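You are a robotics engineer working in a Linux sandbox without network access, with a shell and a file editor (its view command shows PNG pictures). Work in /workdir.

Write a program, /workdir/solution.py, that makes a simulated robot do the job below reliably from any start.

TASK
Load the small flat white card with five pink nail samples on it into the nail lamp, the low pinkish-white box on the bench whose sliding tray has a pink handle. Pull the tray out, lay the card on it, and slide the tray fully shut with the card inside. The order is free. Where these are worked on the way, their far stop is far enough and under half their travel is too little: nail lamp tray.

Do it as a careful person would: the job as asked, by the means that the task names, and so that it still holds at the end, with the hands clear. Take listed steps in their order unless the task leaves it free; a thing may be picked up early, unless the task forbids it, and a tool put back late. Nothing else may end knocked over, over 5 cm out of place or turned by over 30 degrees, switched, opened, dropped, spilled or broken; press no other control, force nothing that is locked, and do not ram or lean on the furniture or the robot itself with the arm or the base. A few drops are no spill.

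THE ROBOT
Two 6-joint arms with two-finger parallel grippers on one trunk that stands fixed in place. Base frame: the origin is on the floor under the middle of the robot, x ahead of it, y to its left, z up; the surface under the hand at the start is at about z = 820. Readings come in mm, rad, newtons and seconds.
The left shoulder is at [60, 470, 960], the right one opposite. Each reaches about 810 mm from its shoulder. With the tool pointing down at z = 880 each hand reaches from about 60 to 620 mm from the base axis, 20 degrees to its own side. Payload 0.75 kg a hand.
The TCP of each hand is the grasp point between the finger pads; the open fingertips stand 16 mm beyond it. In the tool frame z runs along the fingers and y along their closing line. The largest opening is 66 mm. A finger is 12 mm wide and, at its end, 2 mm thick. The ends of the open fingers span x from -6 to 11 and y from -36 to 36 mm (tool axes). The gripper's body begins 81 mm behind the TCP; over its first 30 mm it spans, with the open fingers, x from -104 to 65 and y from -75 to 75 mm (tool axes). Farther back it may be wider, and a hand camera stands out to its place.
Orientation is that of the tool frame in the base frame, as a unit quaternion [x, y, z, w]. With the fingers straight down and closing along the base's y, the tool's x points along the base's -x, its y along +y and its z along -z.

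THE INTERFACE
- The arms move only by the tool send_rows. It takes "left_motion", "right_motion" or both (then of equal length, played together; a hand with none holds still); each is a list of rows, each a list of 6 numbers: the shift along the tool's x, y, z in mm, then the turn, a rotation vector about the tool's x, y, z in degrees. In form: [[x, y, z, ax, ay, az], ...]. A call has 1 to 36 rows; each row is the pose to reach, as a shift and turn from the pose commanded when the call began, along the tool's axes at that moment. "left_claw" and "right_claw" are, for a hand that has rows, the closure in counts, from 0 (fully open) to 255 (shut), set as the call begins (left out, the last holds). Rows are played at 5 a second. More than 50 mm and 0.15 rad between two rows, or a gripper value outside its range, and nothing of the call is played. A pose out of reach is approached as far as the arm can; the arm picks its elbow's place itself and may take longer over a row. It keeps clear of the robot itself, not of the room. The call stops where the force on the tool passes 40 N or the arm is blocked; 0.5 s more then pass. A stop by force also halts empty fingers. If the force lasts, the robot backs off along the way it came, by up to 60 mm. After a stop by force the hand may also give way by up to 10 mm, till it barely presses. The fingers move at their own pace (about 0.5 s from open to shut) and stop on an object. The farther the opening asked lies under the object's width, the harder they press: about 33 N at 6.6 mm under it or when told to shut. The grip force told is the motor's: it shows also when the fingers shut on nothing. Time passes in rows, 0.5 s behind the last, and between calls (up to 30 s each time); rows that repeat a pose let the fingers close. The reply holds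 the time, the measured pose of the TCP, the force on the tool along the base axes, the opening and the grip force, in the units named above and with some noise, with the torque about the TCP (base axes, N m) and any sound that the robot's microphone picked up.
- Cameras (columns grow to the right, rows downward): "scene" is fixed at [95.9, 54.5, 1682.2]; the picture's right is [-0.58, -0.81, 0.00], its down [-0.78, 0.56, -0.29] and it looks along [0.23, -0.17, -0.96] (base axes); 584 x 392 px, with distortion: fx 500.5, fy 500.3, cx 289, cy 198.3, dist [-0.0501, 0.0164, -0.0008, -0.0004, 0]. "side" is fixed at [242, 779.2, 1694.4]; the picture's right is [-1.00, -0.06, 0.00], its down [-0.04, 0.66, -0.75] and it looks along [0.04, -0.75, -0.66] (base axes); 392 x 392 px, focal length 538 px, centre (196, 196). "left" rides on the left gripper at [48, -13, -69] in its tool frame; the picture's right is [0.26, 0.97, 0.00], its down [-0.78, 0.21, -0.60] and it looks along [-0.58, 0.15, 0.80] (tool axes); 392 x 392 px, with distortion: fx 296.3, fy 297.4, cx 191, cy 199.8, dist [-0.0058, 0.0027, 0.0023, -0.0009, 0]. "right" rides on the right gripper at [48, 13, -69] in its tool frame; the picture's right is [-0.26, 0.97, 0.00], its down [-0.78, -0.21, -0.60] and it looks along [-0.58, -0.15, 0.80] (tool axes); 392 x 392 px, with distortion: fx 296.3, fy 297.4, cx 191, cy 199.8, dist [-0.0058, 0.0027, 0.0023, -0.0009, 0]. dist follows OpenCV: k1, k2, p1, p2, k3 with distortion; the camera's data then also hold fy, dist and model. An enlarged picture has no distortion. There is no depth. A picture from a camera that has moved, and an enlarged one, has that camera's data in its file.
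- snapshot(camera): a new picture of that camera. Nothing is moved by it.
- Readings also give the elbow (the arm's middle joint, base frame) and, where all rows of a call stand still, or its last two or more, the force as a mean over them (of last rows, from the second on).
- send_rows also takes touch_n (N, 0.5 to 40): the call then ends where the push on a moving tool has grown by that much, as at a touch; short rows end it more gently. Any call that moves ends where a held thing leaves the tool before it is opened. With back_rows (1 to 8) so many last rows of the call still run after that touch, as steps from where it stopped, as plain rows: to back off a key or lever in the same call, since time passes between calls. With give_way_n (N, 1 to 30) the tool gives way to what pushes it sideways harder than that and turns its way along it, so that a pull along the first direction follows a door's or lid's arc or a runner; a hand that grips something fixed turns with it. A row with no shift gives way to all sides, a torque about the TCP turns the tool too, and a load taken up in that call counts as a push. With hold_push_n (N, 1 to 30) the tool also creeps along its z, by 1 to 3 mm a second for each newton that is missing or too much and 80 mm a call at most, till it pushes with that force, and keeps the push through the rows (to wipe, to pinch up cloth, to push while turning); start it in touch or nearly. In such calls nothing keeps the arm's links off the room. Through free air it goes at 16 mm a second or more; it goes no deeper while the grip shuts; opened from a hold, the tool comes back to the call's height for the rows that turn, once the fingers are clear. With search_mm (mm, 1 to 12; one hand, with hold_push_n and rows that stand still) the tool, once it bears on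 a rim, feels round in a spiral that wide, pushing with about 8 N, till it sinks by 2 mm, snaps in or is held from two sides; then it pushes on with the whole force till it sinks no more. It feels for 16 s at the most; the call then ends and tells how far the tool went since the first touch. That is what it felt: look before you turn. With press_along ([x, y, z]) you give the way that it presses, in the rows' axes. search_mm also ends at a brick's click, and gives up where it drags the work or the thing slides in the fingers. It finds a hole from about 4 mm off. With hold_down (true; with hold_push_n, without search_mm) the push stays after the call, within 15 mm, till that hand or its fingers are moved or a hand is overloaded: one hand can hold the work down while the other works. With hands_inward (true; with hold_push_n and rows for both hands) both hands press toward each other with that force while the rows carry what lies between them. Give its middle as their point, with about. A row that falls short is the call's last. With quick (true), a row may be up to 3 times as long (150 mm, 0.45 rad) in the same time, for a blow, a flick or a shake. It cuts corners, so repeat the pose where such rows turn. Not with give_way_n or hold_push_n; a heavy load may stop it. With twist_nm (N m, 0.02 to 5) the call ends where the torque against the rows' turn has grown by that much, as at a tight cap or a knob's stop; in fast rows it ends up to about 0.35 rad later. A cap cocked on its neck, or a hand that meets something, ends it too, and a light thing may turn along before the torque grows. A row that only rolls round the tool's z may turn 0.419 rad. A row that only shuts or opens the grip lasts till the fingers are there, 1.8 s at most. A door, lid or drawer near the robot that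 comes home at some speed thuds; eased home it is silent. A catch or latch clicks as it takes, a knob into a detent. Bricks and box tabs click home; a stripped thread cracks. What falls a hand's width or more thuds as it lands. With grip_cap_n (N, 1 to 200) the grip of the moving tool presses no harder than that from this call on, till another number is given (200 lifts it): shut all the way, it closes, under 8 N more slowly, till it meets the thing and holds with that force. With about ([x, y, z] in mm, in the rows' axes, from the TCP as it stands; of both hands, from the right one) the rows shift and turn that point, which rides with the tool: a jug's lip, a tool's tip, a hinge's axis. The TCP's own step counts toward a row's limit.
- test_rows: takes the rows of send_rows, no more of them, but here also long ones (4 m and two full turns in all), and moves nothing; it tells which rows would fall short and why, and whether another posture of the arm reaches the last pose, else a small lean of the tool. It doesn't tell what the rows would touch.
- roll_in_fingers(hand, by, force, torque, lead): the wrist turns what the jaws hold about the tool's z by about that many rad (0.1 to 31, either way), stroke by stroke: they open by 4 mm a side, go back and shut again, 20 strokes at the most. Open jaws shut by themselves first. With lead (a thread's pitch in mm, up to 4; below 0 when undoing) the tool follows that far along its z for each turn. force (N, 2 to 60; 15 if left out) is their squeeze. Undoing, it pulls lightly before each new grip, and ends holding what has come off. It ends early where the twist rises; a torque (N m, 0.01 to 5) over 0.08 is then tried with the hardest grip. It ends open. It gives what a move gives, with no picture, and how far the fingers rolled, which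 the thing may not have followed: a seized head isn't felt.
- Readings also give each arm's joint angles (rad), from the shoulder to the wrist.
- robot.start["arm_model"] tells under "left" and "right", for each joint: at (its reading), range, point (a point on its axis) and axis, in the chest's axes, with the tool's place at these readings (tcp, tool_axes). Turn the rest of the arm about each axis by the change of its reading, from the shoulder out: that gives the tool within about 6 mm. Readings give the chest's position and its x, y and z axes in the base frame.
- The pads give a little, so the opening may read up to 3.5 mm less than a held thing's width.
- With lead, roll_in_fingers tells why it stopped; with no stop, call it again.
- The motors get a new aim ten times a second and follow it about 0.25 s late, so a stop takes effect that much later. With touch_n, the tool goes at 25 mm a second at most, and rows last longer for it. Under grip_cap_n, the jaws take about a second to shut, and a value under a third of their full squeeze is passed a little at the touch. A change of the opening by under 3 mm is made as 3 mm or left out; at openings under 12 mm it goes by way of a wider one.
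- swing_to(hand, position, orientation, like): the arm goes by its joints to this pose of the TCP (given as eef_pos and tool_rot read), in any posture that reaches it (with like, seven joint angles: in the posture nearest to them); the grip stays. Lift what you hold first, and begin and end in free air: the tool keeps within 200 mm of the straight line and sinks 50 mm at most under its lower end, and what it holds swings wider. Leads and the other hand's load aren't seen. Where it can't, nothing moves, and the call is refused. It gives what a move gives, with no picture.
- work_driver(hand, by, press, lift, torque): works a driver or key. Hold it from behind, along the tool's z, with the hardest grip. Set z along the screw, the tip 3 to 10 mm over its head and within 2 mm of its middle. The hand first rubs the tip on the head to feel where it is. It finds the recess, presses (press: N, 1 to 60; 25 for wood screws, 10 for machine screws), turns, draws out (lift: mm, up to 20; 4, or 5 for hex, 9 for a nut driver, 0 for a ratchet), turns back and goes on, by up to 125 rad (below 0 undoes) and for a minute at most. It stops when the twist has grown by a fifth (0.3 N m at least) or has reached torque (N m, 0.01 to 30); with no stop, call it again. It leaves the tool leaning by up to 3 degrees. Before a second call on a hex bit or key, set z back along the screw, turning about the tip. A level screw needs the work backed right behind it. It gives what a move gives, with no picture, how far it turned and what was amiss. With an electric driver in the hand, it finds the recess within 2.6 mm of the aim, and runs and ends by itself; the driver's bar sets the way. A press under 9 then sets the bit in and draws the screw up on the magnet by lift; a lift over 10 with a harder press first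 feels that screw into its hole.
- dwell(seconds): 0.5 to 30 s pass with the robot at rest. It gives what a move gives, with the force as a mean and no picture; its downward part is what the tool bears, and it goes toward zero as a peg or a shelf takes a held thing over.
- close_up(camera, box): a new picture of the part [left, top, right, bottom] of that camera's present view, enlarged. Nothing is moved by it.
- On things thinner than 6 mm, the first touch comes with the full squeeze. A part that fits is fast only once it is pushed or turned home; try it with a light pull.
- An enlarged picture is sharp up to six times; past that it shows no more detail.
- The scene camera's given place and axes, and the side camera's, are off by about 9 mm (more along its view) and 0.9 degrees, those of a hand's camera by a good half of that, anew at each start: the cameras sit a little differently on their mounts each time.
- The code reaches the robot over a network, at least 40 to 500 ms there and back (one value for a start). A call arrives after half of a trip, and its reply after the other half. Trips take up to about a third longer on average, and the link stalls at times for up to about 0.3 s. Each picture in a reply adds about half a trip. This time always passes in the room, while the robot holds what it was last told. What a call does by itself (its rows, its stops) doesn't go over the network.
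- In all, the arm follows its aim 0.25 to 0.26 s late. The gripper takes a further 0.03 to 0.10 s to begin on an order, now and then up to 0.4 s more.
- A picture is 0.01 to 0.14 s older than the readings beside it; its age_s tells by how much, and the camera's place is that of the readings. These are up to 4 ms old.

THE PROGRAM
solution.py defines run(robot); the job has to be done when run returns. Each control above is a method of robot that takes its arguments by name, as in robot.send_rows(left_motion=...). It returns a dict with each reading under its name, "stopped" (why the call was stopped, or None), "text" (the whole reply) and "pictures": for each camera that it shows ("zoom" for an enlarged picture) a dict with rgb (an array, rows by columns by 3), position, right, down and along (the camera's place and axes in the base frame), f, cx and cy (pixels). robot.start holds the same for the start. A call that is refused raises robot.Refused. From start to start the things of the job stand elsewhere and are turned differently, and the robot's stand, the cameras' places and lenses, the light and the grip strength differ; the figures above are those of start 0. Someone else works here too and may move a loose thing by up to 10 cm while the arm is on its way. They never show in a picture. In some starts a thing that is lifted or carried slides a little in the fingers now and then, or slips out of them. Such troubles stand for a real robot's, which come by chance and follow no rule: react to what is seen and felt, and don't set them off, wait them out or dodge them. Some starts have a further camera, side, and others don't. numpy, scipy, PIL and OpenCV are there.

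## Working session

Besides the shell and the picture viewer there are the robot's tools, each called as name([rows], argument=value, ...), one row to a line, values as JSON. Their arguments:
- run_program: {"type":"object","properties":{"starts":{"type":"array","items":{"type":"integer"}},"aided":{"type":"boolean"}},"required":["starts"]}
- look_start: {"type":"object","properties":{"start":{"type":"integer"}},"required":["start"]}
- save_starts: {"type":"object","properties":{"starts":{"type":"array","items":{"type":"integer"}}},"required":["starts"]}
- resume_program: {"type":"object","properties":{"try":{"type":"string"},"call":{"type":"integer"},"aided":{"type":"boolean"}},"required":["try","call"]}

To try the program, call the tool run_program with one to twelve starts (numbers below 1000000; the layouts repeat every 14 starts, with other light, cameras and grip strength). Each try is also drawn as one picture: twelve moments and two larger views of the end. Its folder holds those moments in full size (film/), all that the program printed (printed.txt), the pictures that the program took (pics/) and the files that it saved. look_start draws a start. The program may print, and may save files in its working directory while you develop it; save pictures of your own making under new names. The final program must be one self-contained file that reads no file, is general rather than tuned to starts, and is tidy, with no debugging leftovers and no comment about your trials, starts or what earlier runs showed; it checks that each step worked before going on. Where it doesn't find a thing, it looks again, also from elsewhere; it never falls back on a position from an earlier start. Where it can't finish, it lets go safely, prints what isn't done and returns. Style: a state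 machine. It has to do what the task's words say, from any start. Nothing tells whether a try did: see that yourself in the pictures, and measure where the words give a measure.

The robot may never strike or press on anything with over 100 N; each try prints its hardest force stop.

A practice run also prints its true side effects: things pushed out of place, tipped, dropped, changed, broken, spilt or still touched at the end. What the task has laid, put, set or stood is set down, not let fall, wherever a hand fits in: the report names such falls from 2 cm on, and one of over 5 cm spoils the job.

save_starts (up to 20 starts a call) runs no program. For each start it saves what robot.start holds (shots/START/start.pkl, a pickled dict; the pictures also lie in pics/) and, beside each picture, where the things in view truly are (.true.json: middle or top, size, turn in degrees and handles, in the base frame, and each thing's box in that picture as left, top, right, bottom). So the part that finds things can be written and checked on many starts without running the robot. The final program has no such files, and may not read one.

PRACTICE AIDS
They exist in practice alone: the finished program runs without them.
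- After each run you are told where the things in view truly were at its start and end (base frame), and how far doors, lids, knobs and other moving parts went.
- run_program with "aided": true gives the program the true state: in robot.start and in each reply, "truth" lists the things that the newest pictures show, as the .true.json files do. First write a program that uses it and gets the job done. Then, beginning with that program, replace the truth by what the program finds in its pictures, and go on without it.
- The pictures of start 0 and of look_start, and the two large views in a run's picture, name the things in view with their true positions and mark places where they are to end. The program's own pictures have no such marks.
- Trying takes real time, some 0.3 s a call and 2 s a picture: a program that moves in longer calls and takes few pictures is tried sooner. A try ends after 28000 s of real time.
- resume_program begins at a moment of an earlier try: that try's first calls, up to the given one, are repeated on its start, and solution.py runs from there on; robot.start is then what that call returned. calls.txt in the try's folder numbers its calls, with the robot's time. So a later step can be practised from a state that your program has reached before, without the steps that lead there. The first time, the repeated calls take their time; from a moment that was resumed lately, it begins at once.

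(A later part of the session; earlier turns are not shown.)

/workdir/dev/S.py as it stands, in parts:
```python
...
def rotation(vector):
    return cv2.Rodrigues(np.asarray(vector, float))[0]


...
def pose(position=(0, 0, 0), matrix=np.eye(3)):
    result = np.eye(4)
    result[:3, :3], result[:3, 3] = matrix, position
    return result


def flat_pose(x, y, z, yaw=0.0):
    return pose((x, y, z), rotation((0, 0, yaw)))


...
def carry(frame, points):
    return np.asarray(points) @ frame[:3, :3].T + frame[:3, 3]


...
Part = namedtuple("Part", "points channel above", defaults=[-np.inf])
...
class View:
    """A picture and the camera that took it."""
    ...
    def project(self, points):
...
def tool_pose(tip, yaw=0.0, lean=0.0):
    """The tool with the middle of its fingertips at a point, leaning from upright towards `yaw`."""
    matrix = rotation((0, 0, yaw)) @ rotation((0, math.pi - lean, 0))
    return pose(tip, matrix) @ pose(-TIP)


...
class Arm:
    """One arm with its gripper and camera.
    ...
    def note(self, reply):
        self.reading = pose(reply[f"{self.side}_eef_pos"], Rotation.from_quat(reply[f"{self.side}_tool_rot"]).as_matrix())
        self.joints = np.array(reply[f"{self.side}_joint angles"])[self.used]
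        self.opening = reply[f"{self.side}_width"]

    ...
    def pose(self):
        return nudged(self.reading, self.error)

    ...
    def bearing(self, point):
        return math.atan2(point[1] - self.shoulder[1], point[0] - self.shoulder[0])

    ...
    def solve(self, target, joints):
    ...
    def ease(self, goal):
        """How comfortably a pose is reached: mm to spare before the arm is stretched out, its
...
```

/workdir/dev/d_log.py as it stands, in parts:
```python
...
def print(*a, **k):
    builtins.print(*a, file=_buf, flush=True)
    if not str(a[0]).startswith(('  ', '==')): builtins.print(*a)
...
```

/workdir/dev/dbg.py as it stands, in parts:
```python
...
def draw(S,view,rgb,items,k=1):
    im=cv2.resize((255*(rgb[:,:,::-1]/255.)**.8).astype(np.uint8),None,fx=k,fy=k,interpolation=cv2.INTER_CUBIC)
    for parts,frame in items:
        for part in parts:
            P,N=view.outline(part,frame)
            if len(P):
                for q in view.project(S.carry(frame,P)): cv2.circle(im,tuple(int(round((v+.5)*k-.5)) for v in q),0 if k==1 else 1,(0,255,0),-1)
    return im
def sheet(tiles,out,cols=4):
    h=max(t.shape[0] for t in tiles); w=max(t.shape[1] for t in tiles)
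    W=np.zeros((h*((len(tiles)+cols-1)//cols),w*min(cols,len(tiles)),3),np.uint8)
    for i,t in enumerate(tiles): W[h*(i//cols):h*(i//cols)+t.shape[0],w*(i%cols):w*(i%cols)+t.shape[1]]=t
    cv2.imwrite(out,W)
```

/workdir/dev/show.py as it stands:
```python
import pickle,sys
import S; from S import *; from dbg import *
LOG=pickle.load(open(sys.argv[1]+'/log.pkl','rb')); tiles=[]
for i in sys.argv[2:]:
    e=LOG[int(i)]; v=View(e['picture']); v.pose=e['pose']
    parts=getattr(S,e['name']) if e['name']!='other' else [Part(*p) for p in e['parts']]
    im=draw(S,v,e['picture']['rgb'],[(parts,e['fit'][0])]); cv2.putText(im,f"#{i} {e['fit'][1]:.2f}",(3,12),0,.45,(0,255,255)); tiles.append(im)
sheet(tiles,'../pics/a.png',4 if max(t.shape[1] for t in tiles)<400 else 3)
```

```bash
cd /workdir/dev; cat t6.py; python3 - <<'EOF'
import json,glob,os
for s in list(range(12))+[26,27]:
    T={}
    for f in glob.glob(f'/workdir/shots/{s}/pics/000_*.true.json'):
        j=json.load(open(f)); j=j if isinstance(j,list) else j.get('things',j)
        for t in j: T[t['name']+str(t.get('centre',t.get('top')))]=t
    import pickle
    st=pickle.load(open(f'/workdir/shots/{s}/start.pkl','rb'))
    print(s,'L',[round(x) for x in st['left_eef_pos']],'R',[round(x) for x in st['right_eef_pos']],[(t['name'],t['centre'][:2],t.get('yaw')) for t in T.values() if t['name'] in('nail lamp','nail sample card')])
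    print('     tall:',[(t['name'],[round(x) for x in t['centre'][:2]],round(t['centre'][2]+t['size'][2]/2)) for t in T.values() if 'size' in t and 'centre' in t and t['centre'][2]+t['size'][2]/2>900 and t['centre'][0]<720 and 'nail lamp' not in t['name'] and 'trigger' not in t['name']])
EOF
```

```text
from S import *
import pickle,json,glob,time
np.set_printoptions(precision=0, suppress=True, linewidth=200)
class Rb: pass
for n in list(range(12))+[26,27]:
    r=Rb(); r.start=pickle.load(open(f'/workdir/shots/{n}/start.pkl','rb'))
    th={}
    for f in glob.glob(f'/workdir/shots/{n}/pics/*.true.json'):
        d=json.load(open(f)); d=d['things'] if isinstance(d,dict) else d
        for t in d: th[t['name']]=t
    L,R=Arm(r,'left'),Arm(r,'right')
    if n==0: print(L.limits, L.shoulder,R.shoulder, L.model_joints, R.model_joints)
    c=th['nail lamp']['centre']; lamp=flat_pose(c[0]-88,c[1],820)
    cd=th.get('nail sample card')
    out=f'{n:2d} lamp {lamp[:2,3]} sh {R.shoulder}'
    p=carry(lamp,(95,-72,88)); yaw=math.atan2(*(p-R.shoulder)[1::-1])
    out+=' steady '+str(np.array([R.ease(tool_pose(p,yaw,math.radians(l))) for l in (20,30,40,50,60)]))
    out+=' handle '+str(np.array([L.ease(lamp@tool_pose((4-t,0,21),0,math.radians(35))) for t in (0,115,160)]))
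    print(out)
    if cd:
        card=flat_pose(*cd['centre'][:2],820,math.radians(cd['yaw']))
        print('    card',cd['centre'],cd['yaw'],'in lamp',(inverse(lamp)@card)[:2,3])
        for a in (R,L):
            p=carry(lamp,(-50,20*a.outward,12)); yaw=math.atan2(*(p-a.shoulder)[1::-1])
            print('     ',a.side,[np.array([a.ease(card@tool_pose((0,0,0),y,math.radians(l))) for l in (10,20,30,40)]) for y in (0,math.pi)],'lay',np.array([a.ease(tool_pose(p,yaw,math.radians(l))) for l in (10,20,30,40)]))
0 L [324, 144, 1046] R [312, -167, 1061] [('nail sample card', [312.0, -202.0], 63.0), ('nail lamp', [570.0, 50.0], -90.0)]
     tall: [('glass cleaner spray', [430, 425], 1090)]
1 L [310, 736, 1069] R [336, -112, 1003] [('nail sample card', [425.0, -180.0], -127.0), ('nail lamp', [570.0, 100.0], -90.0)]
     tall: [('glass cleaner spray', [430, 475], 1090)]
2 L [331, 126, 1037] R [265, -117, 1079] [('nail sample card', [390.0, -181.0], 175.0), ('nail lamp', [620.0, 0.0], -90.0)]
     tall: [('glass cleaner spray', [480, 375], 1090)]
3 L [352, 682, 964] R [393, -248, 1053] [('nail sample card', [386.0, -213.0], -135.0), ('nail lamp', [570.0, 0.0], -90.0)]
     tall: [('glass cleaner spray', [430, 375], 1090)]
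4 L [345, 695, 970] R [263, -121, 1078] [('nail sample card', [374.0, -283.0], -59.0), ('nail lamp', [570.0, 50.0], -90.0)]
     tall: [('glass cleaner spray', [430, 425], 1090)]
5 L [342, 94, 1005] R [376, -183, 1009] [('nail sample card', [354.0, -266.0], -68.0), ('nail lamp', [570.0, 50.0], -90.0)]
     tall: [('glass cleaner spray', [430, 425], 1090)]
6 L [330, 129, 1026] R [370, -194, 1018] [('nail sample card', [458.0, -227.0], -62.0), ('nail lamp', [570.0, 50.0], -90.0)]
     tall: [('glass cleaner spray', [430, 425], 1090)]
7 L [269, 110, 1081] R [262, -124, 1074] [('nail sample card', [271.0, -170.0], -146.0), ('nail lamp', [570.0, 50.0], -90.0)]
     tall: [('glass cleaner spray', [430, 425], 1090)]
8 L [316, 161, 1069] R [331, -126, 1046] [('nail sample card', [391.0, -3.0], 179.0), ('nail lamp', [570.0, 50.0], -90.0)]
     tall: [('glass cleaner spray', [430, 425], 1090)]
9 L [405, 186, 977] R [337, -109, 1020] [('nail sample card', [452.0, -133.0], -138.0), ('nail lamp', [570.0, 50.0], -90.0)]
     tall: [('glass cleaner spray', [430, 425], 1090)]
10 L [315, 164, 1088] R [339, -102, 1034] [('nail sample card', [409.0, -92.0], -35.0), ('nail lamp', [570.0, 50.0], -90.0)]
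     tall: [('glass cleaner spray', [430, 425], 1090)]
11 L [267, 113, 1066] R [334, -118, 1038] [('nail sample card', [421.0, -39.0], 44.0), ('nail lamp', [620.0, 50.0], -90.0)]
     tall: [('glass cleaner spray', [480, 425], 1090)]
26 L [319, 154, 1040] R [313, -167, 1091] [('nail sample card', [441.0, -218.0], 92.0), ('nail lamp', [570.0, 50.0], -90.0)]
     tall: [('glass cleaner spray', [430, 425], 1090)]
27 L [361, 675, 1017] R [336, -249, 1096] [('nail sample card', [538.0, -304.0], -117.0), ('nail lamp', [620.0, 0.0], -90.0)]
     tall: [('glass cleaner spray', [480, 375], 1090)]
```

```bash
cd /workdir/dev; cat > an5.py <<'EOF'
import pickle,glob,sys
from S import *
np.set_printoptions(precision=4,suppress=True,linewidth=200)
class R: pass
for d in sorted(glob.glob('../runs/011*')):
    start,calls=pickle.load(open(d+'/calls.pkl','rb'))
    r=R(); r.start=start
    arms={s:Arm(r,s) for s in('left','right')}
    cmd={s:arms[s].reading for s in arms}; ok={s:True for s in arms}
    rows={s:[] for s in arms}
    for st,a,rep in calls:
        s='left' if 'left_motion' in a else 'right'
        arm=arms[s]; q0=arm.joints.copy(); arm.note(rep)
        row=np.array(a[s+'_motion'][-1]); cmd[s]=cmd[s]@pose(row[:3],rotation(np.radians(row[3:])))
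        if 'hold_push_n' in a or rep['stopped']: ok[s]=False
        if not ok[s]: continue
        q,J=arm.solve(cmd[s],arm.joints); q1,J=arm.solve(arm.reading,arm.joints)
        wr=carry(arm.reading,arm.wrist_in_tool)-arm.shoulder
        F=np.array(rep[s+'_wrist_force'])
        rows[s].append((st,np.hypot(*wr[:2]),q-q1,arm.joints-q0,J[:3].T@F/1000))
    for s in rows:
        if len(rows[s])<15: continue
        print(d[-7:],s,len(rows[s]))
        for j in range(6):
            x=[(r[1],r[2][j],np.sign(r[3][j]),r[4][j]) for r in rows[s] if abs(r[3][j])>0.01 and r[0] not in('pull_tray','push_tray','pick_card','lay_card')]
            x=np.array(x)
            A=np.c_[np.ones(len(x)),x[:,0]/500,x[:,2],x[:,2]*x[:,0]/500]
            c=np.linalg.lstsq(A,x[:,1],rcond=None)[0]
            k=np.polyfit(x[:,1],x[:,3],1)
            print('  j',j,'n',len(x),'off,off*r,play,play*r',c,'rms %.4f'%np.std(A@c-x[:,1]),'kp %.0f'%k[0],'r %.2f'%np.corrcoef(x[:,1],x[:,3])[0,1])
EOF
python3 an5.py
```

```text
start10 left 22
  j 0 n 12 off,off*r,play,play*r [ 0.0161 -0.015  -0.0175  0.0197] rms 0.0036 kp 22 r 0.22
  j 1 n 15 off,off*r,play,play*r [ 0.0101 -0.0234 -0.0045  0.0251] rms 0.0042 kp -49 r -0.32
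  j 2 n 14 off,off*r,play,play*r [-0.0004 -0.0002 -0.0044  0.0072] rms 0.0052 kp -409 r -0.59
  j 3 n 12 off,off*r,play,play*r [ 0.019  -0.0212 -0.0427  0.0454] rms 0.0041 kp -4 r -0.10
  j 4 n 13 off,off*r,play,play*r [ 0.0035 -0.0074  0.0045 -0.0033] rms 0.0024 kp -82 r -0.13
  j 5 n 12 off,off*r,play,play*r [-0.0069  0.0072 -0.0339  0.0357] rms 0.0043 kp -0 r -0.17
_start2 right 52
  j 0 n 25 off,off*r,play,play*r [ 0.0321 -0.0314 -0.0141  0.0164] rms 0.0060 kp 24 r 0.20
  j 1 n 31 off,off*r,play,play*r [ 0.012  -0.025   0.0059  0.0148] rms 0.0048 kp -18 r -0.18
  j 2 n 28 off,off*r,play,play*r [-0.0254  0.0242  0.0062  0.0003] rms 0.0066 kp -271 r -0.59
  j 3 n 26 off,off*r,play,play*r [-0.0122  0.0062 -0.017   0.0194] rms 0.0049 kp -12 r -0.19
  j 4 n 26 off,off*r,play,play*r [ 0.0049 -0.0046  0.0071 -0.0064] rms 0.0057 kp -80 r -0.16
  j 5 n 29 off,off*r,play,play*r [ 0.0207 -0.0189 -0.0258  0.0268] rms 0.0066 kp -0 r -0.08
start27 right 52
  j 0 n 25 off,off*r,play,play*r [ 0.0129 -0.0124 -0.0076  0.0088] rms 0.0072 kp 36 r 0.22
  j 1 n 28 off,off*r,play,play*r [ 0.028  -0.0407  0.0063  0.0142] rms 0.0089 kp -48 r -0.61
  j 2 n 29 off,off*r,play,play*r [-0.0319  0.0307  0.0163 -0.0094] rms 0.0060 kp -233 r -0.55
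  j 3 n 22 off,off*r,play,play*r [-0.0144  0.0149 -0.0094  0.0126] rms 0.0042 kp 6 r 0.11
  j 4 n 26 off,off*r,play,play*r [ 0.0051 -0.0095 -0.005   0.0071] rms 0.0041 kp -118 r -0.19
  j 5 n 22 off,off*r,play,play*r [ 0.      0.0006 -0.0143  0.0159] rms 0.0079 kp -0 r -0.05
_start7 left 28
  j 0 n 14 off,off*r,play,play*r [ 0.0159 -0.0174 -0.0203  0.0242] rms 0.0030 kp 46 r 0.40
  j 1 n 17 off,off*r,play,play*r [ 0.0202 -0.0328  0.0044  0.0175] rms 0.0047 kp -48 r -0.62
  j 2 n 15 off,off*r,play,play*r [-0.0266  0.0307  0.0045  0.0033] rms 0.0039 kp -281 r -0.63
  j 3 n 14 off,off*r,play,play*r [-0.007   0.0058 -0.0209  0.0272] rms 0.0023 kp 1 r 0.01
  j 4 n 15 off,off*r,play,play*r [ 0.0066 -0.0104 -0.0017  0.0043] rms 0.0030 kp -299 r -0.58
  j 5 n 13 off,off*r,play,play*r [ 0.0184 -0.0201 -0.0156  0.0208] rms 0.0038 kp -0 r -0.34
```

```bash
cd /workdir/dev; cat > t7.py <<'EOF'
from S import *
import pickle
from scipy.spatial.distance import cdist
np.set_printoptions(precision=0, suppress=True, linewidth=200)
class Rb: pass
r=Rb(); r.start=pickle.load(open('/workdir/shots/0/start.pkl','rb'))
L,R=Arm(r,'left'),Arm(r,'right')
print(L.length,L.wrist_in_tool)
g=lambda a,b,n:np.linspace(a,b,n)
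BODY=np.array(list(itertools.product(g(-30,30,5),g(-75,75,11),g(-81,-111,3)))+list(itertools.product(g(-104,65,12),g(-28,28,5),g(-81,-130,4))))
for x,y in((482,0),(482,50),(482,100),(532,0),(532,50)):
    lamp=flat_pose(x,y,820); print('lamp',x,y)
    for h,w in((R,L),(L,R)):
        pulls=[lamp@tool_pose((4,0,21),0,math.radians(l)) for l in(35,40,45)]
        s=f'  helper {h.side[0]} pull {np.array([w.ease(p) for p in pulls])}'
        for depth,aside,yaw in((100,68,None),(100,72,60),(80,75,60),(65,75,65)):
            p=carry(lamp,(depth,aside*h.outward,90)); yw=h.bearing(p) if yaw is None else -math.radians(yaw)*h.outward
            T=[tool_pose(p,yw,math.radians(l)) for l in(30,40,50)]
            s+=f' | {np.array([h.ease(t) for t in T])} gap {np.array([cdist(carry(t,BODY),carry(pulls[1],BODY)).min() for t in T])}'
        print(s)
EOF
python3 t7.py
```

```text
605.8225262717851 [  -0.    0. -200.]
lamp 482 0
  helper r pull [42. 52. 60.] | [36. 71. 27.] gap [10. 11. 13.] | [29. 60. 79.] gap [30. 40. 48.] | [46. 78. 70.] gap [27. 43. 41.] | [54. 85. 83.] gap [35. 42. 42.]
  helper l pull [43. 52. 60.] | [35. 70. 27.] gap [10. 11. 13.] | [28. 60. 79.] gap [30. 40. 48.] | [46. 78. 71.] gap [27. 43. 41.] | [54. 84. 83.] gap [35. 42. 42.]
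lamp 482 50
  helper r pull [ 83.  93. 100.] | [ 5. 40. 45.] gap [14. 15. 18.] | [ 1. 33. 62.] gap [30. 40. 48.] | [18. 51. 70.] gap [27. 43. 41.] | [26. 57. 80.] gap [35. 42. 42.]
  helper l pull [-3.  9. 17.] | [64. 74. 13.] gap [8. 7. 8.] | [53. 84. 84.] gap [30. 40. 48.] | [ 72. 102.  77.] gap [27. 43. 41.] | [ 79. 109.  91.] gap [35. 42. 42.]
lamp 482 100
  helper r pull [121. 114. 112.] | [-28.   7.  38.] gap [16. 17. 22.] | [-30.   3.  32.] gap [30. 40. 48.] | [-14.  20.  49.] gap [27. 43. 41.] | [-6. 27. 55.] gap [35. 42. 42.]
  helper l pull [-43. -35. -28.] | [89. 62.  2.] gap [10.  7.  4.] | [ 75. 104.  94.] gap [30. 40. 48.] | [ 93. 108.  88.] gap [27. 43. 41.] | [101. 117. 103.] gap [35. 42. 42.]
lamp 532 0
  helper r pull [14. 24. 33.] | [-3. 31. 51.] gap [8. 8. 9.] | [-13.  18.  45.] gap [30. 40. 48.] | [ 6. 37. 64.] gap [27. 43. 41.] | [13. 43. 69.] gap [35. 42. 42.]
  helper l pull [14. 24. 33.] | [-4. 31. 51.] gap [8. 8. 9.] | [-13.  18.  45.] gap [30. 40. 48.] | [ 5. 36. 64.] gap [27. 43. 41.] | [13. 43. 69.] gap [35. 42. 42.]
lamp 532 50
  helper r pull [53. 63. 73.] | [-33.   2.  33.] gap [11. 12. 14.] | [-39.  -7.  21.] gap [30. 40. 48.] | [-21.  11.  39.] gap [27. 43. 41.] | [-13.  17.  45.] gap [35. 42. 42.]
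  helper l pull [-26. -17.  -8.] | [23. 58. 34.] gap [9. 7. 5.] | [10. 40. 66.] gap [30. 40. 48.] | [29. 59. 85.] gap [27. 43. 41.] | [37. 65. 90.] gap [35. 42. 42.]
```

```bash
cd /workdir/runs; for d in 010_start1 010_start11 011_start7; do echo $d; awk '/^== steady_lamp/{p=1} /^== approach_handle/{p=0} p' $d/log.txt | grep -v '^==' | sed 's/  */ /g' | cut -c1-150 | head -14; done; cd ../dev; python3 show.py ../runs/010_start11 $(awk '/^== steady_lamp/{p=1} /^== approach_handle/{p=0} p' ../runs/010_start11/log.txt | grep LAMP_PARTS | sed 's/.*fit#\([0-9]*\).*/\1/' | head -4)
```

```text
010_start1
 send r tip [448. -5.1 967.9] len 562 left [-0.3 1. 10.6] [ 1.4 -0.6 0.2] F [-9.1, -13.3, 0.4] w 66.0 t 16.2 
 send r tip [448. -5.1 967.9] len 11 left [ 1.1 -0.9 8.4] [ 0.5 -0.7 -0. ] F [12.4, 16.3, -1.6] w 66.0 t 17.4 
 fit#3 other 0.99 [ 5. -0.1 -2. ] [-0.1 -0.2 0.3] moved [-0.3 -0.5 1.7]
 fit#4 LAMP_PARTS 0.95 [487.1 114.2 819. ] [ 2.2 -1.2 3.5] moved [ 1.2 18.9 -1. ]
 error r [ -4. -10.4 6.7] [-2.2 1.1 -2.7]
 send r tip [491.3 35.8 961.1] len 71 left [-1.8 1. -8.3] [-0.6 0.7 -0. ] F [-14.4, -17.8, -2.0] w 66.0 t 21.1 
 send r tip [491.3 35.8 961.1] len 9 left [-0.5 -1.1 -0.2] [-0. 0.1 0. ] F [-12.9, -17.7, -2.8] w 66.0 t 22.3 
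 fit#5 LAMP_PARTS 0.94 [476. 92.8 825.4] [-0.8 0.8 -1.8] moved [-9.9 -2.5 5.4]
 error r [ 6.7 -9.6 0.5] [-1.5 0.2 -0.1]
 grip r (255,) 0.0 26.2
 send r tip [586.9 28.8 949.8] len 87 left [-0.5 0.7 -0.3] [-0. -0.2 -0.1] F [-20.7, -18.1, -3.1] w 0.0 t 27.4 
 send r tip [586.9 28.8 921.8] len 28 left [-0.5 0.4 -0.5] [ 0.1 0.1 -0. ] F [5.6, 3.3, 6.6] w 0.0 t 28.9 
 hold r moved [ 4. 5.5 -9.7] tip [591.9 34.3 913.3] [0.0, -1.5, 14.9] None ["right joints allow a turn about the tool's z of: [2.967, -3.142]"]
 send r tip [447.5 -5.6 967.9] len 563 left [-0.8 2.8 5.8] [1.7 0.5 0.1] F [-8.7, -12.1, -0.1] w 66.0 t 157.9 
010_start11
 send r tip [486.5 -44.5 967.9] len 549 left [ 1.4 -3.2 9.7] [ 1.5 -0.7 -0.3] F [-8.7, -11.7, 0.3] w 65.9 t 54.4 
 send r tip [486.5 -44.5 967.9] len 10 left [ 1.1 -0.1 8.2] [ 0.4 -0.8 0.1] F [11.2, 14.2, -1.8] w 65.9 t 55.5 
 fit#14 LAMP_PARTS 0.93 [528.1 65.7 818.6] [-1.5 -2.9 5.7] moved [-4.1 17.7 -1.4]
 error r [ 0.7 -16.2 1.4] [ 1.4 3. -5.7]
 send r tip [533.3 -7.8 961.1] len 71 left [-0.8 0.6 -6.3] [-0.7 0.7 -0.1] F [-14.5, -12.6, -2.2] w 65.9 t 58.5 
 send r tip [533.3 -7.8 961.1] len 6 left [-1.4 0.4 -0.2] [-0. -0.2 0.4] F [-12.4, -15.6, -1.7] w 65.9 t 59.5 
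 fit#15 LAMP_PARTS 0.97 [529.2 47.1 820. ] [-0.7 -0.4 -2.4] moved [-2.9 -0.9 -0. ]
 error r [ 7.3 -17.1 0.7] [ 2. 3.4 -3.2]
 grip r (255,) 0.0 26.2
 send r tip [632.2 -20. 949.8] len 92 left [ 1.9 -1.2 1.1] [-0.2 -0.3 -0.5] F [-21.3, -18.7, -2.7] w 0.0 t 63.9 
 send r tip [632.2 -20. 921.8] len 27 left [-0.3 0.5 0.6] [-0. -0.5 0.3] F [3.3, 2.1, 5.7] w 0.0 t 65.1 
 hold r moved [ 7.1 2.8 -9.4] tip [640.1 -17.3 912.4] [5.5, 6.7, 15.3] None ["right joints allow a turn about the tool's z of: [2.967, -2.967]"]
 send r tip [486.4 -46.8 967.9] len 550 left [-3.4 1.8 10. ] [ 1.1 -0.8 0.1] F [-9.4, -10.9, 1.2] w 65.9 t 200.8 
 send r tip [486.4 -46.8 967.9] len 11 left [-0.7 0.7 7.3] [ 0.4 -0.6 0.3] F [13.1, 13.4, -1.4] w 65.9 t 201.8 
011_start7
 send r tip [445. -25.5 988.8] len 540 left [ 3.2 -0.4 8.7] [ 1.2 -0.6 0.1] F [-10.7, -13.0, -1.8] w 66.0 t 16.1 
 fit#3 other 0.98 [ 1.3 -1.8 1.9] [0.2 0.3 0.4] moved [ 0.1 -0. 1.3]
 fit#4 LAMP_PARTS 0.96 [490. 37. 810.7] [-4.2 -1. 5.8] moved [ 13.7 -29.5 -9.3]
 error r [-18.4 23.1 5.4] [ 4.1 1.2 -6.8]
 send r tip [487.6 13.1 971.7] len 67 left [ 1.7 -0.8 1.2] [-0.1 0.3 -0.2] F [-13.7, -14.9, -4.6] w 66.0 t 19.6 
 fit#5 LAMP_PARTS 0.98 [471.1 69.7 820.2] [-0.2 0.4 -1.8] moved [-5.1 3.2 0.2]
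 error r [-13.7 19.6 5. ] [ 4.3 0.8 -6. ]
 grip r (255,) 0.0 25.6
 send r tip [575. -3.2 949.2] len 88 left [-0.4 0.3 0.5] [ 0.1 0. -0.1] F [-23.3, -18.2, -4.6] w 0.0 t 24.4 
 send r tip [575. -3.2 921.2] len 28 left [-0.8 0.4 -0. ] [ 0.2 -0. -0.2] F [5.2, 4.0, 5.9] w 0.0 t 25.8 
 hold r moved [ 2.6 2.2 -9.3] tip [578.8 -1.1 912.3] [6.5, 6.1, 16.6] None ["right joints allow a turn about the tool's z of: [3.142, -2.793]"]
 send r tip [449.6 -26. 988.8] len 545 left [-0.6 1.9 9.4] [ 1.9 0.3 -0.1] F [-10.6, -12.7, -2.3] w 66.0 t 174.0 
 fit#39 LAMP_PARTS 0.96 [492.2 33.4 812. ] [-4.4 0.1 7. ] moved [ 11.3 -30.8 -8. ]
 error r [-18.9 23.1 2.7] [ 4.4 0.2 -6.6]
```

View /workdir/pics/a.png

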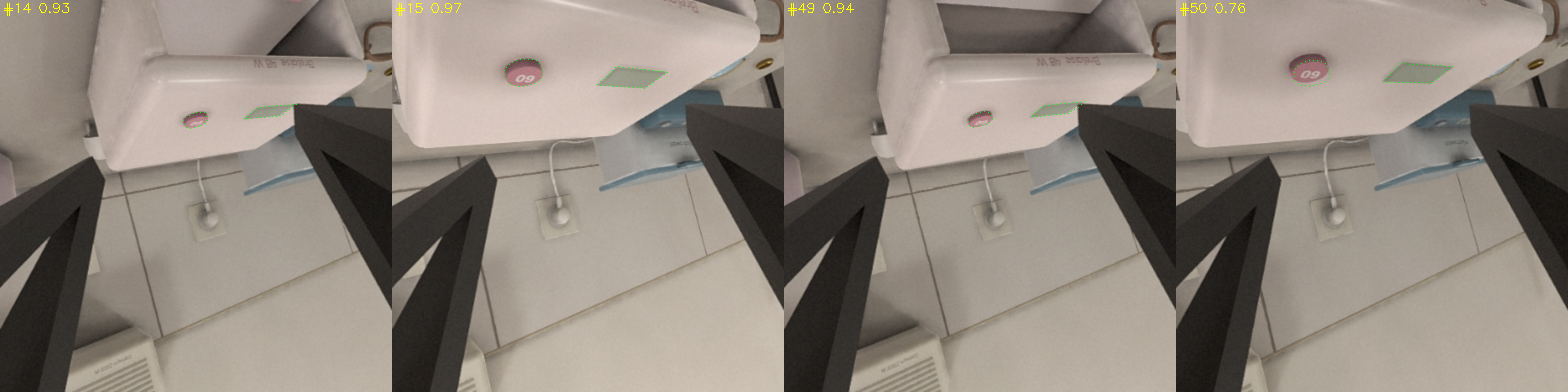

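```bash
cd /workdir/dev; cat > zoom.py <<'EOF'
import pickle,sys
import S; from S import *; from dbg import *
LOG=pickle.load(open(sys.argv[1]+'/log.pkl','rb')); tiles=[]
for i in sys.argv[2:]:
    e=LOG[int(i)]; v=View(e['picture']); v.pose=e['pose']
    parts=getattr(S,e['name']) if e['name']!='other' else [Part(*p) for p in e['parts']]
    px=v.project(carry(e['fit'][0],np.vstack([p.points for p in parts]))); lo=np.maximum(px.min(0)-15,0).astype(int); hi=(px.max(0)+15).astype(int)
    k=max(1,int(700/(hi-lo).max()))
    im=draw(S,v,e['picture']['rgb'],[(parts,e['fit'][0])],k)[lo[1]*k:hi[1]*k,lo[0]*k:hi[0]*k].copy(); cv2.putText(im,f"#{i} {e['fit'][1]:.2f}",(3,12),0,.45,(0,255,255)); tiles.append(im)
sheet(tiles,'../pics/a.png',2)
EOF
python3 zoom.py ../runs/010_start11 15 50; grep -B3 -A2 'fit#50' ../runs/010_start11/log.txt | sed 's/  */ /g' | cut -c1-150
```

```text
 error r [ -6.3 -12.5 3.7] [ 0.5 2.8 -7.8]
 send r tip [533.3 -10.1 961.1] len 72 left [ 2.4 -0.6 -6.9] [-0.5 0.6 0. ] F [-14.6, -12.9, -2.0] w 65.9 t 205.0 
 send r tip [533.3 -10.1 961.1] len 7 left [-0.7 0.3 -0.6] [ 0.2 -0.4 -0.2] F [-14.9, -14.0, -0.4] w 65.9 t 206.0 
 fit#50 LAMP_PARTS 0.76 [534.2 46.4 814.7] [-1. -1. 1.9] moved [ 2.5 2.9 -5.3]
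 fit#51 LAMP_PARTS 0.97 [522.4 42.1 821.1] [-2.3 0.2 -3.6] moved [-9.3 -1.4 1.1]
 error r [ 8.6 -16.8 0.2] [ 2.7 2.7 -2.1]
```

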